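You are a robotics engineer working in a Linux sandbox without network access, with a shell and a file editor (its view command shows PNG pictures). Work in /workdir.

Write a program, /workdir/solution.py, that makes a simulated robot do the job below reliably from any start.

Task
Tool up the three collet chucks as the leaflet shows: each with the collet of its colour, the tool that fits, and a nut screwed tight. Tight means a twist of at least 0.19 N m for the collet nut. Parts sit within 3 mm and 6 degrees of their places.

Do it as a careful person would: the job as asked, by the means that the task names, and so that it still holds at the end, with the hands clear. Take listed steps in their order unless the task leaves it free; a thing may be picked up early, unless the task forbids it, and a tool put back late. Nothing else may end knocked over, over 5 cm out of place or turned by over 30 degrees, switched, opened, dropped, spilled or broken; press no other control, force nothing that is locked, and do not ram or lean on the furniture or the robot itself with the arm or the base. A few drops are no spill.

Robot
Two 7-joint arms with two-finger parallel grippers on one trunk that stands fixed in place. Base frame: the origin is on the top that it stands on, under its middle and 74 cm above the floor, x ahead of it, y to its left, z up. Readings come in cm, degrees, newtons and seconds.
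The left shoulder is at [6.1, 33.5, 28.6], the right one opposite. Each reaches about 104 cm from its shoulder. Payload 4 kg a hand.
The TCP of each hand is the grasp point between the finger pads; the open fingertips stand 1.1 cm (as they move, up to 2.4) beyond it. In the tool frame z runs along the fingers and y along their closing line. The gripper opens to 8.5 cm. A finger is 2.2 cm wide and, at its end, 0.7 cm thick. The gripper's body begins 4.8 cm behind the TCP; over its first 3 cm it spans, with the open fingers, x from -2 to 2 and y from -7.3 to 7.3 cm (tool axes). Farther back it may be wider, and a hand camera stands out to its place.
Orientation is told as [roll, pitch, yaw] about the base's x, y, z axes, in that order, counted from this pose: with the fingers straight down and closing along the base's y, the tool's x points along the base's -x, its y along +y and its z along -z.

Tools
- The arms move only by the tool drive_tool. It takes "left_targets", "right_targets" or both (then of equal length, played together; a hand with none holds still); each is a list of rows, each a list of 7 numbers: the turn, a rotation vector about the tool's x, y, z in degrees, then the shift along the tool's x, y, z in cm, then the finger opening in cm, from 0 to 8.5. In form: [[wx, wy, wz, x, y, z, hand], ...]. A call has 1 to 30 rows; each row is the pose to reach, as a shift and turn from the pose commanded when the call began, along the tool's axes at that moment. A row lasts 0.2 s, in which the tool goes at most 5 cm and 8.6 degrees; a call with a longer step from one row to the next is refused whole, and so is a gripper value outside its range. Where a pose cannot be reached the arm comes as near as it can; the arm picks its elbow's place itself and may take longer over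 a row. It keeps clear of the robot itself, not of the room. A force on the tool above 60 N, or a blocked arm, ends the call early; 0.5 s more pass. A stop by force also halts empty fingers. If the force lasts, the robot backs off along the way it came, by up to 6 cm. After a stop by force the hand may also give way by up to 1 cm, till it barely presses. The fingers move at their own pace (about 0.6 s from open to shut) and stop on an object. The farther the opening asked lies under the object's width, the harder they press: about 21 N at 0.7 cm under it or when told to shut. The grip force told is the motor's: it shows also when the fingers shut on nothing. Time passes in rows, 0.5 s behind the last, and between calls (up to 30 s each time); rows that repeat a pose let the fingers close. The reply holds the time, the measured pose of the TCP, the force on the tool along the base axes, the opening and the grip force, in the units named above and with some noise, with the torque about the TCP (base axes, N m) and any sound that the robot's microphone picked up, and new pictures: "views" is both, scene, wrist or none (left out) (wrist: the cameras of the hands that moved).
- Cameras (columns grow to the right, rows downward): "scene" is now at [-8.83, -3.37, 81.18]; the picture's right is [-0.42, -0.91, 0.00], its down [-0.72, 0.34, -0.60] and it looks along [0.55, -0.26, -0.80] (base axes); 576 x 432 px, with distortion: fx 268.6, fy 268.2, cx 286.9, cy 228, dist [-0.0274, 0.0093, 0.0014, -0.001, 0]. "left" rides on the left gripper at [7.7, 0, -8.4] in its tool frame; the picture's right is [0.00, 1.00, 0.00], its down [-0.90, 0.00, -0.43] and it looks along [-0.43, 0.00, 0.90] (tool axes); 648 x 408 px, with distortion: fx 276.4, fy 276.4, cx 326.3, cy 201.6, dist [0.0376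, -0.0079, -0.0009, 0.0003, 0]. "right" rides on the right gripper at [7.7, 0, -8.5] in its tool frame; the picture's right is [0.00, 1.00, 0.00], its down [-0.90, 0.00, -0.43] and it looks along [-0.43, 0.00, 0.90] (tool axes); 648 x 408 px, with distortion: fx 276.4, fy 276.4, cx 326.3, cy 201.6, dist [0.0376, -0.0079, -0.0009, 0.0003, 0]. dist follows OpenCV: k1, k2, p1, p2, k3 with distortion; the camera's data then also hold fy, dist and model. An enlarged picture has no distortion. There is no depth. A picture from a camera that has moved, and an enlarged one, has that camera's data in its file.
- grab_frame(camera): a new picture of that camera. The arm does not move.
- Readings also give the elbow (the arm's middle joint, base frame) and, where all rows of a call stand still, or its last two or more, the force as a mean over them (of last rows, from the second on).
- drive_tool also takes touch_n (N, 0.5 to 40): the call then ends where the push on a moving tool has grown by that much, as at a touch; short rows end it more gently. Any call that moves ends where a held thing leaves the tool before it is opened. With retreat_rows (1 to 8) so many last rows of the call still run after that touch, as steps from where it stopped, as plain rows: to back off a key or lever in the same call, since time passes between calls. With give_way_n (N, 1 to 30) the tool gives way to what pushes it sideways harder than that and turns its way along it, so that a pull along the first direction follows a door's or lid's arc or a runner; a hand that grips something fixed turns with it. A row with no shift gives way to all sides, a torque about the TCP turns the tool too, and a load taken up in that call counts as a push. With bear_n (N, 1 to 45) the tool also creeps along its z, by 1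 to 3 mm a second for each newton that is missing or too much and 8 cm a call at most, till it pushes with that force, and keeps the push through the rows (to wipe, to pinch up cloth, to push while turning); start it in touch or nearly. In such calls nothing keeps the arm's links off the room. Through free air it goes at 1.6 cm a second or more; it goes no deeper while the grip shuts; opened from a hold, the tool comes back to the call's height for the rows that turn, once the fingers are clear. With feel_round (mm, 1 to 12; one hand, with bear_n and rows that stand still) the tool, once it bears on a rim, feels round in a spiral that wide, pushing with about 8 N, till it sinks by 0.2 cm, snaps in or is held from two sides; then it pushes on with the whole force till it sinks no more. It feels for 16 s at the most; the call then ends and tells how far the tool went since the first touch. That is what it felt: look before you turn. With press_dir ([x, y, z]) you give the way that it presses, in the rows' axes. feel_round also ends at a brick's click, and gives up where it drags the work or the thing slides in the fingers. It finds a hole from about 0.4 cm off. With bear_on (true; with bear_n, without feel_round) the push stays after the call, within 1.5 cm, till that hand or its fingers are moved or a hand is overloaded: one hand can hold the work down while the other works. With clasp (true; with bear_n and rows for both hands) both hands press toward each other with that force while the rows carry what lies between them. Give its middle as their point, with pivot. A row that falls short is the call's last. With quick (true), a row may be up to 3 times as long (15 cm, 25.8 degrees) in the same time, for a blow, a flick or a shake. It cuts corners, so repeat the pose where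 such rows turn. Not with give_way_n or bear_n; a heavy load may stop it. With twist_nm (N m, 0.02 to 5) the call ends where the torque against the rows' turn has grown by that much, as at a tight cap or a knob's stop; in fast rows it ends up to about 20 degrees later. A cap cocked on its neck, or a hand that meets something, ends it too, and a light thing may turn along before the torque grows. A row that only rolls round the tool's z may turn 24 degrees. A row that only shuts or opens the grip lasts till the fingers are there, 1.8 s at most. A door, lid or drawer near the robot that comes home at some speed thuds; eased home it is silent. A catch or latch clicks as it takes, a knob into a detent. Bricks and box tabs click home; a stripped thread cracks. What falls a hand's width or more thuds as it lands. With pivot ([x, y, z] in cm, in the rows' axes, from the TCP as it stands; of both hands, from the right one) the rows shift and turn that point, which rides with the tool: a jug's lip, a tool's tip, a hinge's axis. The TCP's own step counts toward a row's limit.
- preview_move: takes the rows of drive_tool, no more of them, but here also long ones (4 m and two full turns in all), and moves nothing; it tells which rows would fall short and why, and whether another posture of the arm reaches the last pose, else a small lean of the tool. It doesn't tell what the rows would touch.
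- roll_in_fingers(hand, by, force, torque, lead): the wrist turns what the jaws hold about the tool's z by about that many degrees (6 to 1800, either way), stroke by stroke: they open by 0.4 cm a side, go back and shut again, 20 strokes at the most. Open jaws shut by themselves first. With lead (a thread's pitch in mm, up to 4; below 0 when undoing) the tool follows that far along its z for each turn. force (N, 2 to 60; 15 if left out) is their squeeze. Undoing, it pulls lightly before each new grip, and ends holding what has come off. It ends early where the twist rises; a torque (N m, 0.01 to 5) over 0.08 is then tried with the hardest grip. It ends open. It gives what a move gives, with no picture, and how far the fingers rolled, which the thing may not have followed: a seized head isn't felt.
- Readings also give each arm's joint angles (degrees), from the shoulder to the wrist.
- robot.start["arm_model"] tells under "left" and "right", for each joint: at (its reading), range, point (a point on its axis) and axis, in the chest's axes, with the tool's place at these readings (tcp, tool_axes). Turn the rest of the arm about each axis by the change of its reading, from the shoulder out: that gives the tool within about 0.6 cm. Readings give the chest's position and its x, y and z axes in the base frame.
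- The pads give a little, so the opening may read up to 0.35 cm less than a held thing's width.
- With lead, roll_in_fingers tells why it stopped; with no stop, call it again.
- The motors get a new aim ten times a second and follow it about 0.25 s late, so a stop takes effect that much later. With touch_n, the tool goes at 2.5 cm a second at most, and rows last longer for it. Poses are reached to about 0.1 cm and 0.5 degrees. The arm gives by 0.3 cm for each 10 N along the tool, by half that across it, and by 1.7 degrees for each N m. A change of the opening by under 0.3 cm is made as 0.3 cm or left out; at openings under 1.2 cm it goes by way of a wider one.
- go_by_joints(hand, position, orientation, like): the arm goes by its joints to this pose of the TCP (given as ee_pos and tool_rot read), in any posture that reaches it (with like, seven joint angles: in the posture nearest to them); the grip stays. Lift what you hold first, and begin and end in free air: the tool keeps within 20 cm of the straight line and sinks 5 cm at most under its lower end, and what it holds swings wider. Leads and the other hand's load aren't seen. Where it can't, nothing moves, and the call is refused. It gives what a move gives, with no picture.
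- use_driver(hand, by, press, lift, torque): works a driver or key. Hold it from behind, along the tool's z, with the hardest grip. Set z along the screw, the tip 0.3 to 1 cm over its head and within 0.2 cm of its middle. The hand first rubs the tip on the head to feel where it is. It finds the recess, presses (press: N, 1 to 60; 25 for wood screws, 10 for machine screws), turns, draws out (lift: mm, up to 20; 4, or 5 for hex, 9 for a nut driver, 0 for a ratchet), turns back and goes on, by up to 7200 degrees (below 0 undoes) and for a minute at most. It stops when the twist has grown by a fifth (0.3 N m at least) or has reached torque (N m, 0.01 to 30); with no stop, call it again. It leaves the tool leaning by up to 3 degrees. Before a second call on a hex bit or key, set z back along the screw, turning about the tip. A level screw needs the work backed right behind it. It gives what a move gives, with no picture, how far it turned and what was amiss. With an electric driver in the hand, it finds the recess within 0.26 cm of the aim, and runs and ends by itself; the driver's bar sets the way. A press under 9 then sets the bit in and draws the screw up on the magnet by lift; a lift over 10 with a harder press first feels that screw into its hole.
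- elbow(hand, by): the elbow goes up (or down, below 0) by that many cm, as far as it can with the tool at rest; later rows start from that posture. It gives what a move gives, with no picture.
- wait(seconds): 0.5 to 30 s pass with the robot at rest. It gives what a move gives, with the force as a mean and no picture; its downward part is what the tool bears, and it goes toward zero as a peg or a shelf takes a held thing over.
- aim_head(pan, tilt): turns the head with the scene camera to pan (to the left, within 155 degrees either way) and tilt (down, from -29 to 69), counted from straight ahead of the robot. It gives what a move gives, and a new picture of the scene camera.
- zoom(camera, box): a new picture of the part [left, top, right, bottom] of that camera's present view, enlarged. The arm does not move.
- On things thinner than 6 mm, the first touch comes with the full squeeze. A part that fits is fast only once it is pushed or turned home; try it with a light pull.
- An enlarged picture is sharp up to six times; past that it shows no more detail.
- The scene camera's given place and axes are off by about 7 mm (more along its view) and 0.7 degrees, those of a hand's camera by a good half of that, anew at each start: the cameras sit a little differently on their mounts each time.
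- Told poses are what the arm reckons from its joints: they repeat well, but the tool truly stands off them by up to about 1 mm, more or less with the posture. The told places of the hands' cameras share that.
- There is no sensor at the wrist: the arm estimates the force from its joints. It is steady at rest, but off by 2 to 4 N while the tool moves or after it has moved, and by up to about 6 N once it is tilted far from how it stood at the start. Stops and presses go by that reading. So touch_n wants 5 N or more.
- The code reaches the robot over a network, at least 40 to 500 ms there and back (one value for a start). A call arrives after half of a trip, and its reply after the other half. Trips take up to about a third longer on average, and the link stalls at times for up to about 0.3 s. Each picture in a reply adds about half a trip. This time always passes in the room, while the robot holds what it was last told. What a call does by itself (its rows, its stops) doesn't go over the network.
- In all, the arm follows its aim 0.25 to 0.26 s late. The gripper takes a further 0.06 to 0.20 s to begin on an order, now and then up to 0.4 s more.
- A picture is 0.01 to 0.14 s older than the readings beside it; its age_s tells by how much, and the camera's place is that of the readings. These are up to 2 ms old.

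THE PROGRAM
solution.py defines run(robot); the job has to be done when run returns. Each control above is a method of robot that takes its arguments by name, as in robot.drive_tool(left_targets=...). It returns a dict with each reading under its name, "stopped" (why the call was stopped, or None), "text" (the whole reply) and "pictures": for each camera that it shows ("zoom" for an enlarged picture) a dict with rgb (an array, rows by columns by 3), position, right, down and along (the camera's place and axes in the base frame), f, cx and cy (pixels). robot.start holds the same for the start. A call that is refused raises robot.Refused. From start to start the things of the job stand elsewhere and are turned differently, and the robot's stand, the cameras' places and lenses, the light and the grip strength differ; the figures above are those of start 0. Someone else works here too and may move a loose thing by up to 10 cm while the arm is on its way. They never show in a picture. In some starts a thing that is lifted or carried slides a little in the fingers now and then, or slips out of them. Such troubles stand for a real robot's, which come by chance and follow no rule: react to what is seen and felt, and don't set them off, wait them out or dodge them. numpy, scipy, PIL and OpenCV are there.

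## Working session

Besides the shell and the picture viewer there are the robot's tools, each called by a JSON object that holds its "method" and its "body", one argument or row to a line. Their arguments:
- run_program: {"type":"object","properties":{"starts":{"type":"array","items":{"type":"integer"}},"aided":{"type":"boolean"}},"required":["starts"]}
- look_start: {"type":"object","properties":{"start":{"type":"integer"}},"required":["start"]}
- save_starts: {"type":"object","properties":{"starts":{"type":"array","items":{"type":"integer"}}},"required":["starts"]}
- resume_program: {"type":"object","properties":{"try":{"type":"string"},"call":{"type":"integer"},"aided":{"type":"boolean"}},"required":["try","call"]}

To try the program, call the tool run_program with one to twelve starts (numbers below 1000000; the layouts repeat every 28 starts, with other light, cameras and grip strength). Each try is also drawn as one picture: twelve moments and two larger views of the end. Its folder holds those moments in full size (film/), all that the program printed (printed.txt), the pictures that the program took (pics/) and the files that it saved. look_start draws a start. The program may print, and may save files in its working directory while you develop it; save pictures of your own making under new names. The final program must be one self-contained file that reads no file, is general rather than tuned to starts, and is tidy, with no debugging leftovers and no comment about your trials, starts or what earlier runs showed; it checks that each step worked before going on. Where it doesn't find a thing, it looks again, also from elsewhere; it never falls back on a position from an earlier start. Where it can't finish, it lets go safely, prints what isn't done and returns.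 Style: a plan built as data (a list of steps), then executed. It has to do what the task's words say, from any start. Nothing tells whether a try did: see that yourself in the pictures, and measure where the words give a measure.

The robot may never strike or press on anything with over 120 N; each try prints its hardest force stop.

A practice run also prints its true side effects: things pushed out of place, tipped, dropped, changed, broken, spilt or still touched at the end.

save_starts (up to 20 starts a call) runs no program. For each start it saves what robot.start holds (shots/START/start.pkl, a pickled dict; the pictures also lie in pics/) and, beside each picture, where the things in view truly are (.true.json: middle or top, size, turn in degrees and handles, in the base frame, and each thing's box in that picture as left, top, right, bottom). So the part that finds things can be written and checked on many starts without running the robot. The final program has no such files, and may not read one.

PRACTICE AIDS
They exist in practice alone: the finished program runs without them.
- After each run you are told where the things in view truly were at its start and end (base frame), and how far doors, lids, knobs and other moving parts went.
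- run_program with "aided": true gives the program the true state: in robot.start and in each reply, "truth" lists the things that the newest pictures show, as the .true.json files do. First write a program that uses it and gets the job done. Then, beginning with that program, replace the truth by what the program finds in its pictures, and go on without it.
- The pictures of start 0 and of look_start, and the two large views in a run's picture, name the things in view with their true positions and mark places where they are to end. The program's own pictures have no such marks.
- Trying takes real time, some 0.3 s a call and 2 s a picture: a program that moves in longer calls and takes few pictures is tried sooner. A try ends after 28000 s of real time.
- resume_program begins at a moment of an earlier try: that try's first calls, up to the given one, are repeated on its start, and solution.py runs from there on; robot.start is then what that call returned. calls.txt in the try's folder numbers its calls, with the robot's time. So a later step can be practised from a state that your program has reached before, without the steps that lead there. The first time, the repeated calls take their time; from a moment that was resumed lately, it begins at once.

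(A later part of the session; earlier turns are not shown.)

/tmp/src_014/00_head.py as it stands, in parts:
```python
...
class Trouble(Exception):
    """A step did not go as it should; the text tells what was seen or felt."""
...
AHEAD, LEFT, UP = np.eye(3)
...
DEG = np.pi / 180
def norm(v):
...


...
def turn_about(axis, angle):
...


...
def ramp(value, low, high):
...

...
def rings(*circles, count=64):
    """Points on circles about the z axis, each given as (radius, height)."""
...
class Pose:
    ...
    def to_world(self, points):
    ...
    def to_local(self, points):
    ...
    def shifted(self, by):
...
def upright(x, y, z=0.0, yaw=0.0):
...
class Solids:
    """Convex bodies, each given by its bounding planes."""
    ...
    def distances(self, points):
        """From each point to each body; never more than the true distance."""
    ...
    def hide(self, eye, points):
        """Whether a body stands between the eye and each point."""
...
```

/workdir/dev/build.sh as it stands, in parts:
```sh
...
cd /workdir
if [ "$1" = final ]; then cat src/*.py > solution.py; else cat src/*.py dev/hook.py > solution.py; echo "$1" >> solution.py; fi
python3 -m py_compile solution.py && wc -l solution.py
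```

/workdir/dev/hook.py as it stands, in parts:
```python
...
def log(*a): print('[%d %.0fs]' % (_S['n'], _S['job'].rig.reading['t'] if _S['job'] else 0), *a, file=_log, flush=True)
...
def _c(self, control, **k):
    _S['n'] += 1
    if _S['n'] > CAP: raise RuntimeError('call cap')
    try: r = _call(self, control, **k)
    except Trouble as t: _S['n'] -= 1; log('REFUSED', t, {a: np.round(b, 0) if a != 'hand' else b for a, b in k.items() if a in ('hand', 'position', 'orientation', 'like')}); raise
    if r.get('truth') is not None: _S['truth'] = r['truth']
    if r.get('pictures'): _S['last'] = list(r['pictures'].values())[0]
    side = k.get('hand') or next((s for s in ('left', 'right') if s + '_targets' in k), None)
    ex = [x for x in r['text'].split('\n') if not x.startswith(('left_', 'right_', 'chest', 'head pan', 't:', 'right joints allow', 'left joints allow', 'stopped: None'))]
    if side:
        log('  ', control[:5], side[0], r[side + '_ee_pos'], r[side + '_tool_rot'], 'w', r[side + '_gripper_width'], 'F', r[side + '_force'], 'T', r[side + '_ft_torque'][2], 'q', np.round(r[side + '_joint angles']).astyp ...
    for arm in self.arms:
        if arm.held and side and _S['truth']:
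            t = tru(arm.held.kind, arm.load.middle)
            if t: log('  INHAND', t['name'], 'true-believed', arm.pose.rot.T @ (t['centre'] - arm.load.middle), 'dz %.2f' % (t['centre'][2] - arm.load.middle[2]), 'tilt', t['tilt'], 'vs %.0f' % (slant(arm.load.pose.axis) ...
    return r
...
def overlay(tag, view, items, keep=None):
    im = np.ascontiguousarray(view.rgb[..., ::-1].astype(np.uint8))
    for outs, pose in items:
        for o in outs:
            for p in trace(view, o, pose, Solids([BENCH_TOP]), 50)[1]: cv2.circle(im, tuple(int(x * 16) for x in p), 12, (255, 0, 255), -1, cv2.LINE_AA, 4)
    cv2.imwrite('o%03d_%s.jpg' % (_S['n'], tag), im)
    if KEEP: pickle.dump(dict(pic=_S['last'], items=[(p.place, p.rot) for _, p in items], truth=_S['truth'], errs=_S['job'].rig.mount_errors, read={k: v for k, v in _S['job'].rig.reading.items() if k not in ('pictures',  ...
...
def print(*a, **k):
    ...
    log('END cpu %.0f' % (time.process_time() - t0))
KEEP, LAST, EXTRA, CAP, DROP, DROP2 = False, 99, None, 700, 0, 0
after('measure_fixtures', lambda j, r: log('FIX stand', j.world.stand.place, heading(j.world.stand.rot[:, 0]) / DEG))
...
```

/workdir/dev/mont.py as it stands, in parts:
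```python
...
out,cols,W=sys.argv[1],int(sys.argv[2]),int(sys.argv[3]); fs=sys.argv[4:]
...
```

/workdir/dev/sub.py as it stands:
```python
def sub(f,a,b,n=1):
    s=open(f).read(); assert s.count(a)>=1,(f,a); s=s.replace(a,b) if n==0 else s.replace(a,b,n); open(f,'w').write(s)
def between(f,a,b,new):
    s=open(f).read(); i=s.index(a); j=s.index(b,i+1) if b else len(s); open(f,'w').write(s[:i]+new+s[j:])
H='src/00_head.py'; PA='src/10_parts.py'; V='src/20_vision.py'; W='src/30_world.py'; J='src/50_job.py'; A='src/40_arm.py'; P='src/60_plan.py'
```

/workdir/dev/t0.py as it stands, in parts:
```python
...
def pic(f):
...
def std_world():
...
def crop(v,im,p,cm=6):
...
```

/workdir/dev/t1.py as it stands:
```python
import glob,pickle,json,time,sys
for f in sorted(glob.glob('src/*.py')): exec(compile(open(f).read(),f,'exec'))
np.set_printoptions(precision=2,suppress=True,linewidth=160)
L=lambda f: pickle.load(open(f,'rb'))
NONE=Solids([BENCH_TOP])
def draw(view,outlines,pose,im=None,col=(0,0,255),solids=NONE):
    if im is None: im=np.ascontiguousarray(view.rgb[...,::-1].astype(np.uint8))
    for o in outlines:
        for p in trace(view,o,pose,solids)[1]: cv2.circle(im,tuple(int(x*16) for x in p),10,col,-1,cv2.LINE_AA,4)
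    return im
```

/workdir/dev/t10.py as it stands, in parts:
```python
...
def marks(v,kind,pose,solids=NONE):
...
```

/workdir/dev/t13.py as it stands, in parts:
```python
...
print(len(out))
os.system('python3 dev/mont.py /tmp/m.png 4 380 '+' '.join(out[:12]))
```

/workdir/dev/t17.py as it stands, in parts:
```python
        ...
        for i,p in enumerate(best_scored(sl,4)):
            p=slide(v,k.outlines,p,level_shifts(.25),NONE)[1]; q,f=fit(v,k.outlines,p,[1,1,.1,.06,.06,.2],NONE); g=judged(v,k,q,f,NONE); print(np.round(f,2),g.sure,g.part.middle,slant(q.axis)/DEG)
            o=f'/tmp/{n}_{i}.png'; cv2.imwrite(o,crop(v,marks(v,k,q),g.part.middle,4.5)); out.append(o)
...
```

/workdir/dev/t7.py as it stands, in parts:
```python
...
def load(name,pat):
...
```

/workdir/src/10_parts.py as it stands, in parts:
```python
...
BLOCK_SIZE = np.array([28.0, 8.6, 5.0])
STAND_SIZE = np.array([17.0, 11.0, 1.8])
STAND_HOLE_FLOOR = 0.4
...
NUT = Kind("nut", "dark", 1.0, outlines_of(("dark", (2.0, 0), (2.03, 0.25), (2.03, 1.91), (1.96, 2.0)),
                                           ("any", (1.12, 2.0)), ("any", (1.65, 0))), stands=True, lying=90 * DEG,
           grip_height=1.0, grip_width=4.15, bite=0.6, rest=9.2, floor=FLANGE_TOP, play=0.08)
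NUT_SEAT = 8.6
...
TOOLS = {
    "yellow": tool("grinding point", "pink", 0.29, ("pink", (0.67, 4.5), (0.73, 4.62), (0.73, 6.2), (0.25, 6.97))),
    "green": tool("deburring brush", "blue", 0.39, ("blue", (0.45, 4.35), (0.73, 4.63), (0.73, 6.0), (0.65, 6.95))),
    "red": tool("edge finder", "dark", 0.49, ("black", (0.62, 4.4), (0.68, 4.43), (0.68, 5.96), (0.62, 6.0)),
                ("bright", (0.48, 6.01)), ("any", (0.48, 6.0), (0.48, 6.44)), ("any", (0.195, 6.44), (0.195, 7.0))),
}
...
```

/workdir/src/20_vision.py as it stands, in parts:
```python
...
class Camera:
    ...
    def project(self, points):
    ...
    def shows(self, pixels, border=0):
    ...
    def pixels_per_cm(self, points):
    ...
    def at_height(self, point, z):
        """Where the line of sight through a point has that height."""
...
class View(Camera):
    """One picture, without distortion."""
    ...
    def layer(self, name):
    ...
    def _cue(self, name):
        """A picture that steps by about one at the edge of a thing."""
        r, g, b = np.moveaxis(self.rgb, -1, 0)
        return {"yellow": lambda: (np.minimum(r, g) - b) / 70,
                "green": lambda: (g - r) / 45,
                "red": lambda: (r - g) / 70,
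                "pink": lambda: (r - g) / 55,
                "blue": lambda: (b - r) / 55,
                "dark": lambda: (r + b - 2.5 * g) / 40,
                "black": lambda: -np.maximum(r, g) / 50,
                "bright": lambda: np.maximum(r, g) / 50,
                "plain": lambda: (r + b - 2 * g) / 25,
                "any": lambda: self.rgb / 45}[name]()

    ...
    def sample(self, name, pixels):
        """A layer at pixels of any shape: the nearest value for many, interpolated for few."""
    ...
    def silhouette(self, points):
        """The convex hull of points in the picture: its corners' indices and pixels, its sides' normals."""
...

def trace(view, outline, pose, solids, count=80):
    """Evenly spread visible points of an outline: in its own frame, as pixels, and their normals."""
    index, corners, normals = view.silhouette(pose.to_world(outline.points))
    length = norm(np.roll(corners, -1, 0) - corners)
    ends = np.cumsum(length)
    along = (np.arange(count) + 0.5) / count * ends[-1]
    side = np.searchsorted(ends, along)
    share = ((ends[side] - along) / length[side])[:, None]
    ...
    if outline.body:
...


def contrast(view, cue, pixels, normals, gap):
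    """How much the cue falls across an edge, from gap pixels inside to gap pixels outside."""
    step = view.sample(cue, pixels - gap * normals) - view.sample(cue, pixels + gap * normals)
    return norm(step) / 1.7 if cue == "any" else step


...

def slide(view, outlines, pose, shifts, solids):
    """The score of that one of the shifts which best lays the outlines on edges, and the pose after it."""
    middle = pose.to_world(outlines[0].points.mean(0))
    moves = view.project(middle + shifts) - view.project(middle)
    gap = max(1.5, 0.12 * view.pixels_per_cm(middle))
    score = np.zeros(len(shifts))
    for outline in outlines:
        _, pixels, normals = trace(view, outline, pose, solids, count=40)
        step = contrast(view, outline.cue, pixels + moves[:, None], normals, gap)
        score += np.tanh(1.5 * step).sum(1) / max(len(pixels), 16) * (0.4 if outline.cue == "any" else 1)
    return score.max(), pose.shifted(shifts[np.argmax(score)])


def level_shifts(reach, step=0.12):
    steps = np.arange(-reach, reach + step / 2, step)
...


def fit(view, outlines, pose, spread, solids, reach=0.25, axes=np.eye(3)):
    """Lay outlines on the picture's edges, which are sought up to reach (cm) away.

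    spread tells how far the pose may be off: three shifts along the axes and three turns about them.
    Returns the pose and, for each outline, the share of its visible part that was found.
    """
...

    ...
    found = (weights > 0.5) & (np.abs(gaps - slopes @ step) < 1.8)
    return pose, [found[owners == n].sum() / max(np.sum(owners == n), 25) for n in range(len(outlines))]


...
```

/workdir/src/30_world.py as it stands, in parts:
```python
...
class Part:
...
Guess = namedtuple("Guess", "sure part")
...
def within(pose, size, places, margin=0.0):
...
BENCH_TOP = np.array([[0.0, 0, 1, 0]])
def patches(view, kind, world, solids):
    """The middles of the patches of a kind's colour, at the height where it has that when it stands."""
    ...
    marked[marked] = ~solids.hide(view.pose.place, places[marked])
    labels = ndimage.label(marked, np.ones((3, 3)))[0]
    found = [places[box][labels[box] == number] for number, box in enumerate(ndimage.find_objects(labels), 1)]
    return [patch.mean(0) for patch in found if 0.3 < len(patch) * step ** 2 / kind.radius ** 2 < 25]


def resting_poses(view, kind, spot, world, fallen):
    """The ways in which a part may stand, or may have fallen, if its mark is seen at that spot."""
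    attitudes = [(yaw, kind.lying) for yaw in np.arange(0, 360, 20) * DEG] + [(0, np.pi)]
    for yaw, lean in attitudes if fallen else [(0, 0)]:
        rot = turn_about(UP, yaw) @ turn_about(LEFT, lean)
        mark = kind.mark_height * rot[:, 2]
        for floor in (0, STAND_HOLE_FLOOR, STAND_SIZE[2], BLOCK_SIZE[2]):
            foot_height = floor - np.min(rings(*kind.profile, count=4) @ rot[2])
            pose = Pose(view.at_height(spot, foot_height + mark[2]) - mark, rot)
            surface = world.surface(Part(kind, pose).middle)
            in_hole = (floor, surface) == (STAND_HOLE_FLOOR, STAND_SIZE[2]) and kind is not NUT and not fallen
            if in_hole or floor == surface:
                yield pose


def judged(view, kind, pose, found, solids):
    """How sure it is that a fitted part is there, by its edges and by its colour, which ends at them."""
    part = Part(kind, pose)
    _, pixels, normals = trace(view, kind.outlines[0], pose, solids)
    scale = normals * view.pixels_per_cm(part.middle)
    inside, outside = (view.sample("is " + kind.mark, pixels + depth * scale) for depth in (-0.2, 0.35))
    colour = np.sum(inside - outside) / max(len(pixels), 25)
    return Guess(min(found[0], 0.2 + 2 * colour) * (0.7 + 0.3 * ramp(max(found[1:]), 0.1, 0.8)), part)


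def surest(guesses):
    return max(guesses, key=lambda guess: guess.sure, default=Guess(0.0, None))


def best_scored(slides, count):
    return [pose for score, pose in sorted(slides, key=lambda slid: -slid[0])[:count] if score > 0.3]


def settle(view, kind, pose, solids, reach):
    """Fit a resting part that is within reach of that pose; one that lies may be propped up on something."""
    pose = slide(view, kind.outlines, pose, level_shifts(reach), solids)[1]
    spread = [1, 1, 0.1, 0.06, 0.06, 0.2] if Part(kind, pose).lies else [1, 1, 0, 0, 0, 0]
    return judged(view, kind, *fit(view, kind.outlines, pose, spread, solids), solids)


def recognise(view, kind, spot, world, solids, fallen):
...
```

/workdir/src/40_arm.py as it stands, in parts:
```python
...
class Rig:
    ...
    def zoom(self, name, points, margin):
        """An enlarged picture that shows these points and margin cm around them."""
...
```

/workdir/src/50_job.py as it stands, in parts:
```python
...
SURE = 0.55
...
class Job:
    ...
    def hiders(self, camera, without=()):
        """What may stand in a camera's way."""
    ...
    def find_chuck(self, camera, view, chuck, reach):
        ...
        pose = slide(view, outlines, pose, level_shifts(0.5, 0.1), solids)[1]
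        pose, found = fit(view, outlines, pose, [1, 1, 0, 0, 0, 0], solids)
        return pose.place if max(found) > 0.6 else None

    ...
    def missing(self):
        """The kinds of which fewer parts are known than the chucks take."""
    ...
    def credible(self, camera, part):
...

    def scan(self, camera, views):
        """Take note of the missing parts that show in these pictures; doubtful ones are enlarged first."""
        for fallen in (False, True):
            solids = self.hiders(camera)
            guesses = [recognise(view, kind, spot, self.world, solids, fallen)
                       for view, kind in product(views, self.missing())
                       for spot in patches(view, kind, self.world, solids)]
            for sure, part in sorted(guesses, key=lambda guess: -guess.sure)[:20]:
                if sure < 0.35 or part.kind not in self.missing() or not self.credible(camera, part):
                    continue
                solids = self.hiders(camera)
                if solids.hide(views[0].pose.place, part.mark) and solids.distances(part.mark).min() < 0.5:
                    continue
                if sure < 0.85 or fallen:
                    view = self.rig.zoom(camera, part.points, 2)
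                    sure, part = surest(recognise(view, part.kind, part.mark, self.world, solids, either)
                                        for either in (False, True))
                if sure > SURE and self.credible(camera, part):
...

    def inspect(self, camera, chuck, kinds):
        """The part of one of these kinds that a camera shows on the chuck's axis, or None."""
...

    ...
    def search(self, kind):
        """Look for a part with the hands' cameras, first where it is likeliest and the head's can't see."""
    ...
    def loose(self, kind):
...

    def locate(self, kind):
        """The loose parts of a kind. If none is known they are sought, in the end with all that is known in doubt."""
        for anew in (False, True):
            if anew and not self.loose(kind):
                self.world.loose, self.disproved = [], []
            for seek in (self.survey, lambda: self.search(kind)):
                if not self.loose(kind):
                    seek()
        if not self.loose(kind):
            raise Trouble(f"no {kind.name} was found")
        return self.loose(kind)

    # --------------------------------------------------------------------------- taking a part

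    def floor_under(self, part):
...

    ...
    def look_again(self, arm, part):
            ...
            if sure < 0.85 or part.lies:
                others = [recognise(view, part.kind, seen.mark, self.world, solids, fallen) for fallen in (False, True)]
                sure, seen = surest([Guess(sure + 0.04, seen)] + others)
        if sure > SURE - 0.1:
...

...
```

View /tmp/m.png

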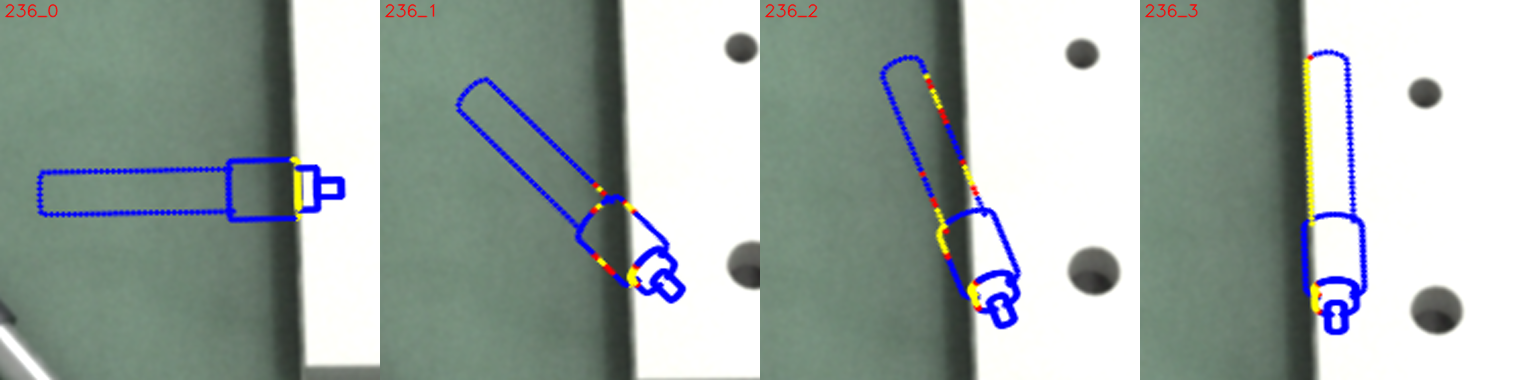

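```bash
cd /workdir && cp -r src /tmp/src_015 && python3 - <<'EOF'
exec(open('dev/sub.py').read())
between(V,'def trace(','def contrast(','''def trace(view, outline, pose, solids, spacing=0.1):
    """Visible points of an outline, about spacing cm apart: in its own frame, as pixels, and their normals."""
    index, corners, normals = view.silhouette(pose.to_world(outline.points))
    length = norm(np.roll(corners, -1, 0) - corners)
    ends = np.cumsum(length)
    count = int(np.clip(ends[-1] / view.pixels_per_cm(pose.to_world(outline.points[0])) / spacing, 4, 200))
    along = (np.arange(count) + 0.5) / count * ends[-1]
    side = np.searchsorted(ends, along)
    share = ((ends[side] - along) / np.maximum(length[side], 1e-9))[:, None]
    points = share * outline.points[index][side] + (1 - share) * outline.points[np.roll(index, -1)][side]
    pixels = view.project(pose.to_world(points))
    visible = view.shows(pixels, 3) & ~solids.hide(view.pose.place, pose.to_world(points))
    if outline.body:
        visible &= ~outline.body.hide(pose.to_local(view.pose.place), points)
    return points[visible], pixels[visible], normals[side][visible]


''')
between(V,'def slide(','def level_shifts(','''def slide(view, outlines, pose, shifts, solids):
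    """The best of the shifts for laying the outlines on edges: the length (cm) that it explains, and the pose."""
    middle = pose.to_world(outlines[0].points.mean(0))
    moves = view.project(middle + shifts) - view.project(middle)
    gap, spacing = max(1.5, 0.12 * view.pixels_per_cm(middle)), 0.2
    score = np.zeros(len(shifts))
    for outline in outlines:
        _, pixels, normals = trace(view, outline, pose, solids, spacing)
        step = contrast(view, outline.cue, pixels + moves[:, None], normals, gap)
        score += np.sum(np.tanh(1.5 * step) - 0.2, 1) * spacing * (0.7 if outline.cue == "any" else 1)
    return score.max(), pose.shifted(shifts[np.argmax(score)])


''')
sub(V,'''    Returns the pose and, for each outline, the share of its visible part that was found.''','''    Returns the pose and, for each outline, how many of its points were found and how many are visible.''')
sub(V,'''    return pose, [found[owners == n].sum() / max(np.sum(owners == n), 25) for n in range(len(outlines))]''','''    return pose, *(np.bincount(owners[chosen].astype(int), minlength=len(outlines)) for chosen in (found, ...))''')
sub(J,'''        pose, found = fit(view, outlines, pose, [1, 1, 0, 0, 0, 0], solids)
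        return pose.place if max(found) > 0.6 else None''','''        pose, found, visible = fit(view, outlines, pose, [1, 1, 0, 0, 0, 0], solids)
        return pose.place if np.max(found / np.maximum(visible, 40)) > 0.6 else None''')
between(W,'def resting_poses(',None,'''def resting_poses(view, kind, spot, world, fallen):
    """The ways in which a part may stand, and may have fallen, if its mark is seen at that spot."""
    lying = [(yaw, kind.lying) for yaw in np.arange(0, 360, 15) * DEG]
    for yaw, lean in [(0, 0)] + (lying + [(0, np.pi)]) * fallen:
        rot = turn_about(UP, yaw) @ turn_about(LEFT, lean)
        mark = kind.mark_height * rot[:, 2]
        for floor in (0, STAND_HOLE_FLOOR, STAND_SIZE[2], BLOCK_SIZE[2]):
            foot_height = floor - np.min(rings(*kind.profile, count=4) @ rot[2])
            pose = Pose(view.at_height(spot, foot_height + mark[2]) - mark, rot)
            middle = Part(kind, pose).middle
            surface = world.surface(middle)
            in_hole = (floor, surface, lean) == (STAND_HOLE_FLOOR, STAND_SIZE[2], 0) and kind is not NUT
            resting = floor == surface and (fallen or kind.stands)
            if (in_hole or resting) and within(world.bench, world.bench_size, middle):
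                yield pose


def judged(view, kind, solids, pose, found, visible):
    """How sure it is that a fitted part is there, by its edges and by its colour, which ends at them."""
    part = Part(kind, pose)
    _, pixels, normals = trace(view, kind.outlines[0], pose, solids)
    scale = normals * view.pixels_per_cm(part.middle)
    inside, outside = (view.sample("is " + kind.mark, pixels + depth * scale) for depth in (-0.2, 0.35))
    coloured = min(found[0], 0.2 * len(pixels) + 2 * np.sum(inside - outside)) / max(visible[0], 25)
    lacking = visible[1:].sum() * ramp(found[1:].sum() / max(visible[1:].sum(), 1), 0.75, 0.1)
    return Guess(coloured * (1 - lacking / max(visible.sum(), 1)), part)


def surest(guesses):
    return max(guesses, key=lambda guess: guess.sure, default=Guess(0.0, None))


def best_scored(slides, count):
    return [pose for score, pose in sorted(slides, key=lambda slid: -slid[0])[:count] if score > 0.5]


def settle(view, kind, pose, solids, reach):
    """Fit a resting part that is within reach of that pose; one that lies may be propped up on something."""
    pose = slide(view, kind.outlines, pose, level_shifts(reach), solids)[1]
    lies = Part(kind, pose).lies
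    spread = [1, 1, 0.1, 0.06, 0.06, 0.2] if lies else [1, 1, 0, 0, 0, 0]
    return judged(view, kind, solids, *fit(view, kind.outlines, pose, spread, solids, 0.4 if lies else 0.25))


def recognise(view, kind, spot, world, solids, fallen=True):
    """The best guess at a part of this kind that stands, or may have fallen, at that spot."""
    slides = [slide(view, kind.outlines, pose, level_shifts(kind.radius, 0.2), solids)
              for pose in resting_poses(view, kind, spot, world, fallen)]
    guesses = [settle(view, kind, pose, solids, 0.25) for pose in best_scored(slides, 4)]
    return surest(Guess(sure - 0.015 * rank, part) for rank, (sure, part) in enumerate(guesses)
                  if solids.distances(part.mark).min() > 0.45 * kind.radius)


def sitting(view, kind, place, solids):
    """The best guess at a part of this kind that sits, at whatever height, on the upright axis through place."""
    slides = [slide(view, kind.outlines, upright(*place[:2], height), np.outer([-0.1, 0, 0.1], UP), solids)
              for height in np.arange(NUT_SEAT if kind is NUT else kind.rest, kind.rest + 2.5, 0.3)]
    spread = [0.05, 0.05, 0.3, 0.01, 0.01, 0]
    return surest(judged(view, kind, solids, *fit(view, kind.outlines, pose, spread, solids, 0.2))
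                  for pose in best_scored(slides, 1))


def in_fingers(view, part, hand, solids):
    """The best guess at a held part, which may have slid or swung between the fingers since it was at that pose."""
    kind, pose = part.kind, part.pose
    closing, grip = hand.rot[:, 1], np.array([0, 0, kind.grip_height])
    shifts = np.outer([-0.1, 0, 0.1], hand.rot[:, 0])
    slides = []
    for swing, drop in product(np.arange(-15, 16, 5) * DEG, np.arange(-0.8, 1.7, 0.2)):
        rot = turn_about(closing, swing) @ pose.rot
        slid = Pose(pose.to_world(grip) - drop * UP - rot @ grip, rot)
        score, slid = slide(view, kind.outlines, slid, shifts, solids)
        slides.append((score - 3 * abs(swing), slid))
    guesses = []
    for start, bonus in zip([pose] + best_scored(slides, 1), (0.06, 0)):
        spread = [0.08, 0.1, 0.04, 0.01, 0.01, 0]
        fitted, found, visible = fit(view, kind.outlines, start, spread, solids, axes=hand.rot)
        guesses.append(Guess(found.sum() / max(visible.sum(), 25) + bonus, Part(kind, fitted)))
    return surest(guesses)

''')
between(J,'    def scan(','    def inspect(','''    def scan(self, camera, views):
        """Take note of the missing parts that show in these pictures: first of those that plainly stand there."""
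        for fallen, enough in ((False, 0.85), (True, SURE)):
            solids, guesses = self.hiders(camera), []
            for kind in self.missing():
                found = [recognise(view, kind, spot, self.world, solids, fallen)
                         for view in views for spot in patches(view, kind, self.world, solids)]
                found = apart(guess for guess in found if guess.sure > 0.3 and self.credible(camera, guess.part))
                if fallen:
                    found = [recognise(self.rig.zoom(camera, part.points, 2), kind, part.mark, self.world, solids)
                             for _, part in found[:4]]
                guesses += found
            for sure, part in apart(guess for guess in guesses if guess.sure > enough):
                if part.kind in self.missing() and self.credible(camera, part):
                    self.world.loose.append(part)

''')
sub(W,'def best_scored(','''def apart(guesses):
    """The guesses from the surest on, without those that overlap a surer one."""
    kept = []
    for guess in sorted(guesses, key=lambda guess: -guess.sure):
        part = guess.part
        if all(norm(part.mark - other.mark) > 0.9 * (part.kind.radius + other.kind.radius) for _, other in kept):
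            kept.append(guess)
    return kept


def best_scored(''')
sub(J,'''                others = [recognise(view, part.kind, seen.mark, self.world, solids, fallen) for fallen in (False, True)]
                sure, seen = surest([Guess(sure + 0.04, seen)] + others)''','''                sure, seen = surest([Guess(sure + 0.04, seen), recognise(view, part.kind, seen.mark, self.world, solids)])''')
between(J,'    def locate(','    # --------------------------------------------------------------------------- taking','''    def locate(self, kind):
        """The loose parts of a kind. If none is known they are sought, in the end with all that is known in doubt."""
        for anew in (False, True):
            if anew and not self.loose(kind):
                self.world.loose, self.disproved = [], []
            misled = sum(part.kind is kind for part in self.disproved) > 1
            for seek in (self.survey, lambda: self.search(kind))[::-1 if misled else 1]:
                if not self.loose(kind):
                    seek()
        if not self.loose(kind):
            raise Trouble(f"no {kind.name} was found")
        return self.loose(kind)

''')
h='dev/hook.py'
sub(h,"Solids([BENCH_TOP]), 50)[1]","Solids([BENCH_TOP]), 0.15)[1]")
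sub(h,"KEEP, LAST, EXTRA, CAP","""def _P(p): return None if p is None else (p.place, p.rot)
def _Q(p): return p and (p.kind.name, _P(p.pose))
def state(j):
    w, g = j.world, j.rig
    return dict(poses={n: _P(getattr(w, n)) for n in ('bench', 'block', 'stand', 'leaflet')}, size=w.bench_size, doubt=w.doubt,
        chucks=[(c.colour, c.place, [_Q(p) for p in c.parts]) for c in w.chucks], loose=[_Q(p) for p in w.loose], disproved=[_Q(p) for p in j.disproved], last_seen=j.last_seen,
        read={k: v for k, v in g.reading.items() if k not in ('pictures', 'text', 'arm_model', 'truth')}, held=[_Q(a.held) for a in j.arms], parked=[a.parked for a in j.arms], opening=[a.opening for a in j.arms], mast=g.mast, head=g.head, errs=dict(g.mount_errors),
        scene={k: v for k, v in g.wide['scene'].items() if k != 'rgb'})
_S['pics'] = []
_vi = View.__init__
def _v(self, picture, e): _vi(self, picture, e); self.raw = picture
View.__init__ = _v
def case(name):
    g = getattr(Job, name)
    def w(self, *a, **k):
        st = state(self); n = _S['n']; mine = []; _S['pics'].append(mine); tr = list(_S['truth'])
        args = [('arm', x.side) if isinstance(x, Arm) else ('part', _Q(x), x in self.world.loose and self.world.loose.index(x)) if isinstance(x, Part) else ('chuck', x.colour) if isinstance(x, Chuck) else ('view', x.raw) if isinstance(x, View) else ('views', [v.raw for v in x]) if isinstance(x, list) and x and isinstance(x[0], View) else ('kinds', [q.name for q in x]) if isinstance(x, list) else ('raw', x) for x in a]
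        try: return g(self, *a, **k)
        finally:
            _S['pics'].remove(mine) if _S['pics'][-1] is not mine else _S['pics'].pop()
            if CASES: pickle.dump(dict(state=st, args=args, pics=mine, truth=list(_S['all'].values()), now=_S['truth']), open('c%03d_%s.pkl' % (n, name), 'wb'))
    w.__name__ = name; setattr(Job, name, w)
for _n in ('scan', 'look_again', 'grip', 'inspect', 'measure_held'): case(_n)
_S['all'] = {}
CASES = True
KEEP, LAST, EXTRA, CAP""")
sub(h,"    if r.get('pictures'): _S['last'] = list(r['pictures'].values())[0]\n","""    if r.get('pictures'):
        _S['last'] = list(r['pictures'].values())[0]
        for m in _S['pics']: m.append((k, _S['last']))
    for t in r.get('truth') or []:
        key = t['name'] if 'nut' not in t['name'] else tuple(np.round(t['centre']))
        _S['all'][key] = dict(t, n=_S['n'])
""")
EOF
sed -i 's/q,f=fit(v,k.outlines,p,\[1,1,.1,.06,.06,.2\],NONE); g=judged(v,k,q,f,NONE); print(np.round(f,2)/q,f,vis=fit(v,k.outlines,p,[1,1,.1,.06,.06,.2],NONE,.4); g=judged(v,k,NONE,q,f,vis); print(f,vis/' dev/t17.py; python3 dev/t17.py | cut -c1-200 | head -15; python3 dev/t15.py
```

```text
[18.   0.7  5.4] [(np.float64(3.5), -150), (np.float64(3.07), -135), (np.float64(2.49), -165), (np.float64(2.24), 0), (np.float64(1.86), -105)]
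[18 55  8  8  0] [54 96 14 28 19] 0.14584087815254274 [20.83  1.32  0.64] 87.57284245837369
[21 42  0 14  6] [53 98 13 28 19] 0.11085262151904218 [21.23  2.21  0.68] 88.85113345620715
[14 27  0  8  2] [53 95 14 28 19] 0.09721071806334189 [21.54  1.53  0.64] 87.60091160970298
[23  2 17 16  7] [53 37 29 33 15] 0.14787589287905611 [18.08  0.22  3.5 ] 2.058032877114066
[21.28  3.01  5.4 ] [(np.float64(4.4), 45), (np.float64(3.88), -135), (np.float64(3.79), 30), (np.float64(3.41), -150), (np.float64(3.14), -120)]
[30 76  0  9  2] [ 52 110  11  19  15] 0.451505016722408 [21.84  2.2   0.61] 86.67551154164612
[32  5 11 17 10] [52 55 14 28 19] 0.3674274443505214 [24.61  4.27  0.66] 88.3353461622151
[35 67  0 11  9] [ 52 108  11  19  15] 0.5329051811228172 [21.99  2.09  0.6 ] 85.85806966389536
[36  4 10 19  8] [52 66 14 28 19] 0.369508446001785 [24.72  4.12  0.67] 88.66145193490796
[23.67 -3.86  5.4 ] [(np.float64(3.15), 180), (np.float64(2.92), 0), (np.float64(2.12), 0), (np.float64(1.5), 165), (np.float64(1.49), 15)]
[ 3 51  0  6  6] [52 92 14 28 19] 0.03528647712512628 [27.11 -3.99  0.68] 88.98086394527232
[ 3 40  0  8  5] [ 52 107  11  19  14] 0.031349287317457085 [24.86 -4.01  0.65] 87.77768144077903
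[10 20  0  0  1] [44 63  0 12  4] 0.11853999658877709 [24.85 -3.78  3.5 ] 178.56931097634407
[ 7 17  4  7  0] [53 91 14 28 19] 0.046833516230663015 [27.17 -4.03  2.44] 87.78374727459249
('hand', 'brush') 8 sure [0.95 0.97 0.98] dz [-0.4   0.03  0.07]
('hand', 'collet') 26 sure [0.93 0.99 1.  ] dz [-0.19  0.04  0.24]
('hand', 'false brush') 26 sure [0.   0.   0.09] dz [0. 0. 0.]
('hand', 'false finder') 26 sure [0.   0.06 0.14] dz [0. 0. 0.]
('hand', 'false nut') 49 sure [-0.12  0.    0.15] dz [0. 0. 0.]
('hand', 'false point') 26 sure [0. 0. 0.] dz [0. 0. 0.]
('hand', 'finder') 8 sure [0.63 0.72 0.86] dz [-0.36  0.07  0.12]
('hand', 'nut') 38 sure [0.57 0.76 0.9 ] dz [-0.25  0.07  0.15]
('hand', 'point') 7 sure [1. 1. 1.] dz [-0.28  0.11  0.17]
('head', 'brush') 6 sure [0.97 1.   1.  ] dz [-0.05  0.04  0.04]
('head', 'collet') 11 sure [0.91 1.   1.  ] dz [-0.04  0.05  0.08]
('head', 'false brush') 11 sure [0. 0. 0.] dz [0. 0. 0.]
('head', 'false finder') 11 sure [0.   0.13 0.18] dz [0. 0. 0.]
('head', 'false nut') 25 sure [0.   0.06 0.25] dz [0. 0. 0.]
('head', 'false point') 11 sure [0. 0. 0.] dz [0. 0. 0.]
('head', 'finder') 2 sure [0.64 0.65 0.65] dz [-0.02 -0.02 -0.02]
('head', 'point') 6 sure [0.97 0.99 1.  ] dz [-0.06  0.09  0.1 ]
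```

```bash
cd /workdir && cat > dev/t17.py <<'EOF'
exec(open('dev/t0.py').read())
e=L(sorted(glob.glob('runs/015_start8/k*'))[0])['errs']['scene']; w=std_world(); k=TOOLS['red']; out=[]
v=View(pic(f'runs/015_start8/pics/247_zoom.png'),e); g=recognise(v,k,np.array([21.28,3.01,5.4]),w,NONE); print(g.sure,g.part.middle)
big=lambda im: cv2.resize(im,None,fx=1,fy=1)
ims=[marks(v,k,g.part.pose), (v.rgb[...,::-1]*1.5).clip(0,255).astype(np.uint8)]+[cv2.cvtColor(np.clip(128+60*(x-np.median(x)),0,255).astype(np.uint8),8) for x in (v.layer('black'),v.layer('dark'),v.layer('plain'))]+[cv2.cvtColor((255*v.layer('is dark')).astype(np.uint8),8)]
for i,im in enumerate(ims): o=f'/tmp/{i}.png'; cv2.imwrite(o,crop(v,im,g.part.middle,4)); out.append(o)
os.system('python3 dev/mont.py /tmp/m.png 3 420 '+' '.join(out))
EOF
python3 dev/t17.py
```

```text
0.35852071005917163 [21.91  2.22  0.64]
```

View /tmp/m.png

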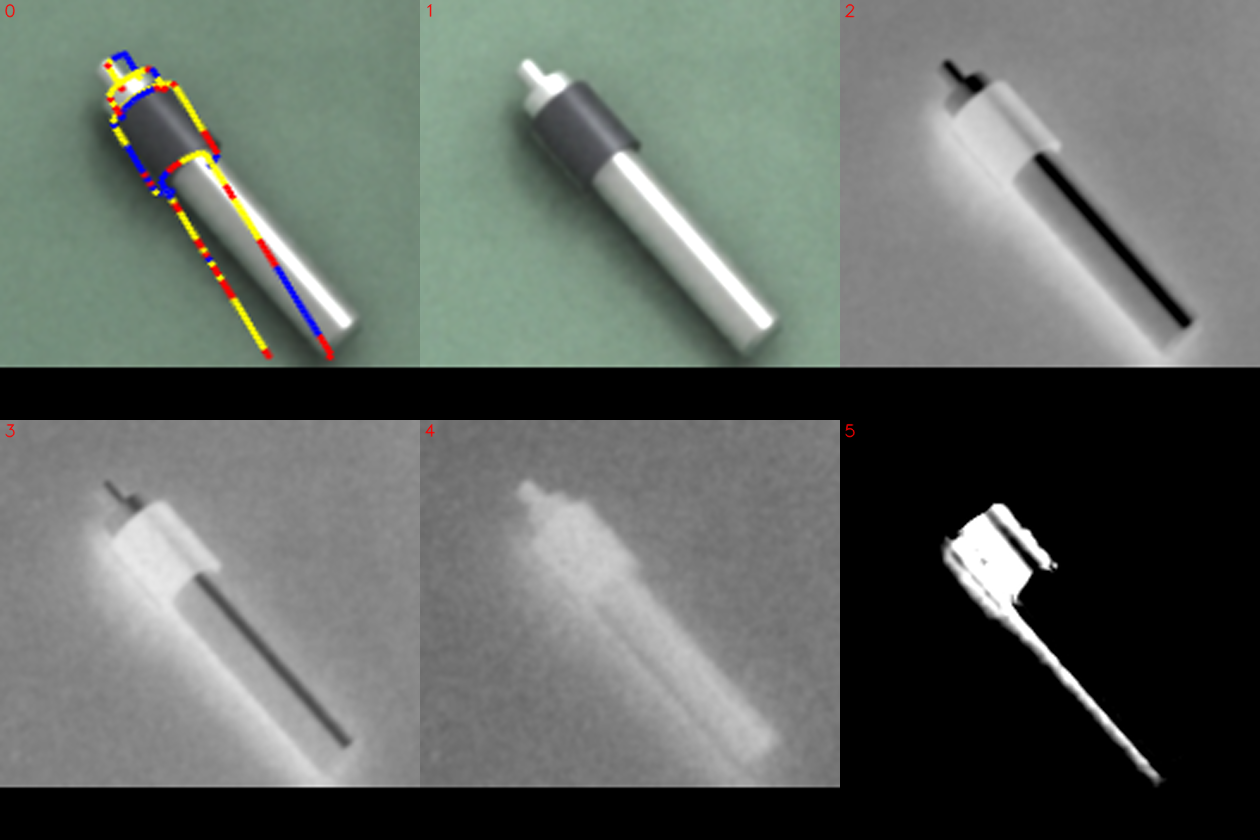

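```bash
cd /workdir && python3 - <<'EOF'
exec(open('dev/sub.py').read())
sub(V,'''                "black": lambda: -np.maximum(r, g) / 50,
''','''                "black": lambda: self.layer("grey") - np.maximum(r, g) / 70,
''')
sub(V,'''                "any": lambda: self.rgb / 45}[name]()''','''                "grey": lambda: ramp(np.log((g + 6) ** 2 / (r + 6) / (b + 6)), 0.4, 0),
                "any": lambda: np.dstack([self.rgb / 45, self.layer("grey")])}[name]()''')
sub(V,'''    return norm(step) / 1.7 if cue == "any" else step''','''    return 0.6 * np.tanh(norm(step[..., :3])) + np.maximum(step[..., 3], 0) if cue == "any" else step''')
sub(V,'''def slide(view, outlines, pose, shifts, solids):''','''def slide(view, outlines, pose, shifts, solids, gap=0.12):''')
sub(V,'''max(1.5, 0.12 * view.pixels_per_cm(middle)), 0.2''','''max(1.5, gap * view.pixels_per_cm(middle)), 0.2''')
sub(V,'''* spacing * (0.7 if outline.cue == "any" else 1)''','''* spacing''')
sub(W,'''    labels = ndimage.label(marked, np.ones((3, 3)))[0]
    found = [places[box][labels[box] == number] for number, box in enumerate(ndimage.find_objects(labels), 1)]
    return [patch.mean(0) for patch in found if 0.3 < len(patch) * step ** 2 / kind.radius ** 2 < 25]
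''','''    labels = ndimage.label(marked, np.ones((3, 3)))[0]
    middles = []
    for number, box in enumerate(ndimage.find_objects(labels), 1):
        patch = ndimage.binary_fill_holes(labels[box] == number)
        if 0.3 < patch.sum() * step ** 2 / kind.radius ** 2 < 25:
            depth = ndimage.distance_transform_edt(np.pad(patch, 1))[1:-1, 1:-1]
            middles.append(np.average(places[box][patch], 0, depth[patch] ** 3))
    return middles
''')
sub(W,'''    pose = slide(view, kind.outlines, pose, level_shifts(reach), solids)[1]
    lies = Part(kind, pose).lies
    spread = [1, 1, 0.1, 0.06, 0.06, 0.2] if lies else [1, 1, 0, 0, 0, 0]
    return judged(view, kind, solids, *fit(view, kind.outlines, pose, spread, solids, 0.4 if lies else 0.25))
''','''    part = Part(kind, pose)
    turns = turn_about(UP, np.arange(-9, 10, 3) * DEG if part.lies else [0])
    slides = [slide(view, kind.outlines, Pose(part.mark + rot @ (pose.place - part.mark), rot @ pose.rot),
                    level_shifts(reach), solids) for rot in turns]
    pose = max(slides, key=lambda slid: slid[0])[1]
    spread = [1, 1, 0.1, 0.06, 0.06, 0.2] if part.lies else [1, 1, 0, 0, 0, 0]
    return judged(view, kind, solids, *fit(view, kind.outlines, pose, spread, solids))
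''')
sub(W,'''level_shifts(kind.radius, 0.2), solids)
''','''level_shifts(kind.radius, 0.2), solids, gap=0.2)
''')
EOF
python3 dev/t17.py; python3 dev/t15.py
cat > dev/t18.py <<'EOF'
exec(open('dev/t7.py').read().split("if __name__")[0])
from collections import defaultdict
R=defaultdict(list)
for name in ('collet','grinding point','deburring brush','edge finder','nut'):
    for tag in ('look','grip','held'):
        for d in load(name,f'runs/015_*/k*{tag}.pkl')[::2 if name in('collet','nut') else 1]:
            if d['t']['tilt']>5: continue
            k,v,p=d['kind'],d['v'],d['pose']
            if tag=='held': s,q=in_fingers(v,Part(k,p.shifted(np.random.normal(0,.05,3))),d['hand'],d['solids'])
            else: s,q=settle(v,k,p.shifted([.3,-.2,0]),d['solids'],.6)
            R[name,tag].append((s,norm((q.pose.place-p.place)[:2]),abs(q.pose.place-p.place)[2],norm((q.middle-d['t']['centre'])[:2])))
for k,x in R.items():
    x=np.array(x); print(k,len(x),'sure',np.sort(x[:,0])[[0,len(x)//2]],'dxy',np.sort(x[:,1])[[len(x)//2,-1]],'dz',np.sort(x[:,2])[[len(x)//2,-1]],'true',np.sort(x[:,3])[[len(x)//2,-1]])
EOF
python3 dev/t18.py
```

```text
0.9273076923076923 [22.11  1.99  0.6 ]
('hand', 'brush') 8 sure [0.95 0.97 0.98] dz [-0.4   0.03  0.07]
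('hand', 'collet') 26 sure [0.91 1.   1.  ] dz [-0.18  0.06  0.24]
('hand', 'false brush') 26 sure [0.   0.   0.09] dz [0. 0. 0.]
('hand', 'false finder') 26 sure [0.   0.   0.14] dz [0. 0. 0.]
('hand', 'false nut') 49 sure [-0.12  0.    0.15] dz [0. 0. 0.]
('hand', 'false point') 26 sure [0.   0.   0.06] dz [0. 0. 0.]
('hand', 'finder') 8 sure [0.57 0.71 0.84] dz [-0.36  0.07  0.15]
('hand', 'nut') 38 sure [0.53 0.76 0.9 ] dz [-0.25  0.07  0.15]
('hand', 'point') 7 sure [1. 1. 1.] dz [-0.28  0.11  0.17]
('head', 'brush') 6 sure [0.97 1.   1.  ] dz [-0.05  0.04  0.04]
('head', 'collet') 11 sure [0.95 1.   1.  ] dz [-0.03  0.05  0.1 ]
('head', 'false brush') 11 sure [0. 0. 0.] dz [0. 0. 0.]
('head', 'false finder') 11 sure [0.   0.   0.18] dz [0. 0. 0.]
('head', 'false nut') 25 sure [0.   0.11 0.25] dz [0. 0. 0.]
('head', 'false point') 11 sure [0. 0. 0.] dz [0. 0. 0.]
('head', 'finder') 2 sure [0.61 0.69 0.69] dz [-0.03 -0.02 -0.02]
('head', 'point') 6 sure [0.99 0.99 1.  ] dz [-0.06  0.09  0.1 ]
('collet', 'look') 20 sure [0.86 1.  ] dxy [0.01 0.02] dz [0. 0.] true [0.09 0.16]
('collet', 'grip') 19 sure [0.28 0.72] dxy [0.05 0.07] dz [0. 0.] true [0.09 0.23]
('collet', 'held') 36 sure [0.62 0.76] dxy [0.02 0.12] dz [0.04 0.12] true [0.08 0.31]
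('grinding point', 'look') 14 sure [0.94 1.  ] dxy [0. 0.] dz [0. 0.] true [0.1  0.16]
('grinding point', 'grip') 12 sure [0.85 1.  ] dxy [0.02 0.07] dz [0. 0.] true [0.1  0.18]
('grinding point', 'held') 36 sure [0.56 0.72] dxy [0.02 0.06] dz [0.03 0.11] true [0.08 0.19]
('deburring brush', 'look') 14 sure [0.81 0.92] dxy [0. 0.] dz [0. 0.] true [0.08 0.13]
('deburring brush', 'grip') 12 sure [0.82 0.92] dxy [0.05 0.06] dz [0. 0.] true [0.11 0.15]
('deburring brush', 'held') 30 sure [0.54 0.67] dxy [0.02 0.07] dz [0.02 0.14] true [0.1  0.17]
('edge finder', 'look') 18 sure [0.74 0.89] dxy [0.   0.01] dz [0. 0.] true [0.05 0.13]
('edge finder', 'grip') 14 sure [0.48 0.68] dxy [0.04 0.06] dz [0. 0.] true [0.08 0.13]
('edge finder', 'held') 30 sure [0.85 0.9 ] dxy [0.02 0.05] dz [0.02 0.09] true [0.08 0.17]
('nut', 'look') 21 sure [0.   0.82] dxy [0.01 0.53] dz [0. 0.] true [0.08 0.39]
('nut', 'grip') 18 sure [0.31 0.8 ] dxy [0.03 0.09] dz [0. 0.] true [0.1  0.16]
('nut', 'held') 39 sure [0.57 0.75] dxy [0.02 0.09] dz [0.02 0.1 ] true [0.08 0.18]
```

```bash
cd /workdir && cat > dev/t19.py <<'EOF'
exec(open('dev/t0.py').read())
out=[]
for name,tag,n in (('collet','grip',3),('nut','grip',2),('nut','look',1),('edge finder','grip',2)):
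    X=[]
    for d in load(name,f'runs/015_*/k*{tag}.pkl')[::2 if name in('collet','nut') else 1]:
        if d['t']['tilt']>5: continue
        s,q=settle(d['v'],d['kind'],d['pose'].shifted([.3,-.2,0]),d['solids'],.6); X.append((s,q,d))
    for s,q,d in sorted(X,key=lambda x:x[0])[:n]:
        o='/tmp/%s_%s_%.2f.png'%(d['f'].split('start')[1].replace('/','_')[:-9],tag,s); cv2.imwrite(o,crop(d['v'],marks(d['v'],d['kind'],q.pose,d['solids']),q.mark,2.8)); out.append(o)
os.system('python3 dev/mont.py /tmp/m.png 4 380 '+' '.join(out))
EOF
sed -i "1s/.*/exec(open('dev\/t1.py').read())/" dev/t0.py; cat >> dev/t0.py <<'EOF'
exec('def load'+open('dev/t7.py').read().split('def load')[1].split('if __name__')[0])
EOF
python3 dev/t19.py
```

```text
Traceback (most recent call last):
  File "/workdir/dev/t19.py", line 9, in <module>
    o='/tmp/%s_%s_%.2f.png'%(d['f'].split('start')[1].replace('/','_')[:-9],tag,s); cv2.imwrite(o,crop(d['v'],marks(d['v'],d['kind'],q.pose,d['solids']),q.mark,2.8)); out.append(o)
                                                                                    ~~~~~~~~~~~^^^^^^^^^^^^^^^^^^^^^^^^^^^^^^^^^^^^^^^^^^^^^^^^^^^^^^^^^^^^^^^^^^^^^^
cv2.error: OpenCV(4.12.0) /io/opencv/modules/imgcodecs/src/loadsave.cpp:1146: error: (-215:Assertion failed) !_img.empty() in function 'imwrite'
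```

View /tmp/m.png

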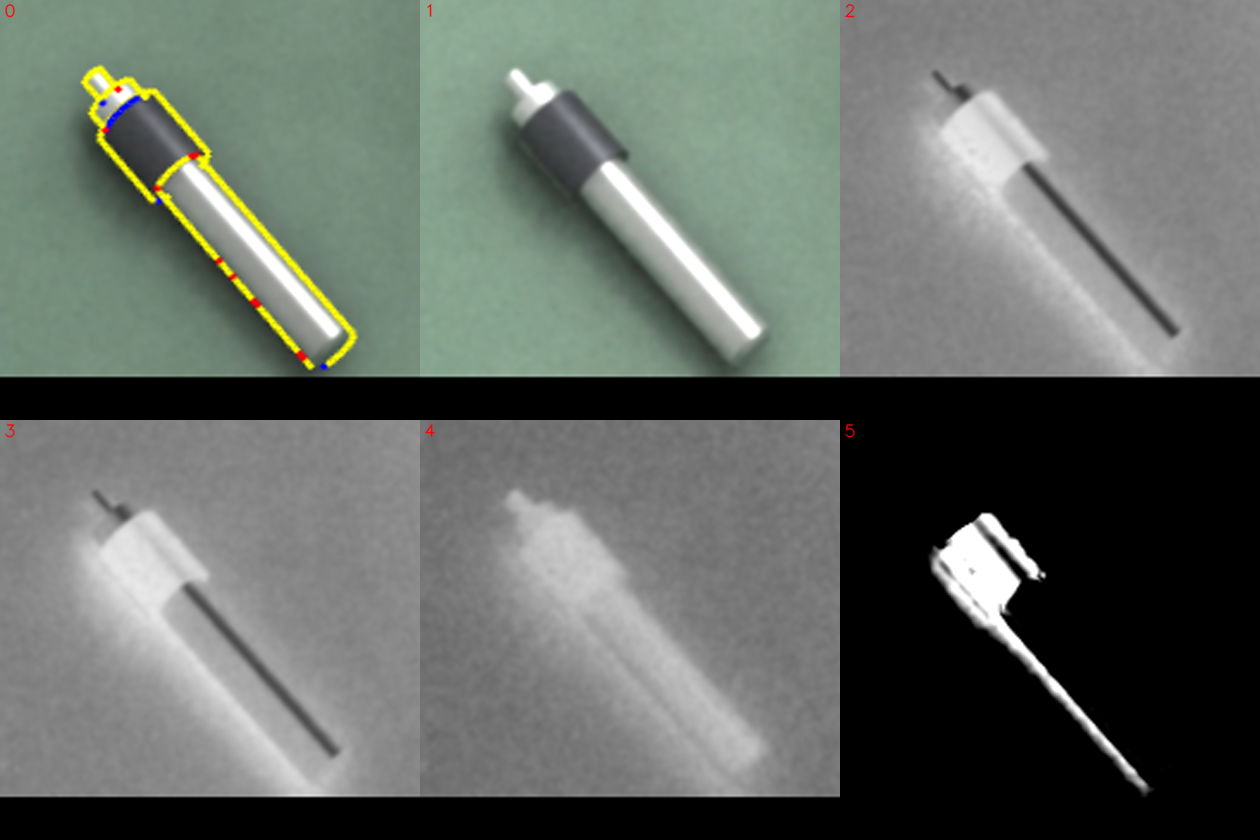

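```bash
cd /workdir && sed -i "s/('nut','grip',2),('nut','look',1)/('nut','grip',3)/" dev/t19.py && python3 dev/t19.py
```

```text
(no output)
```

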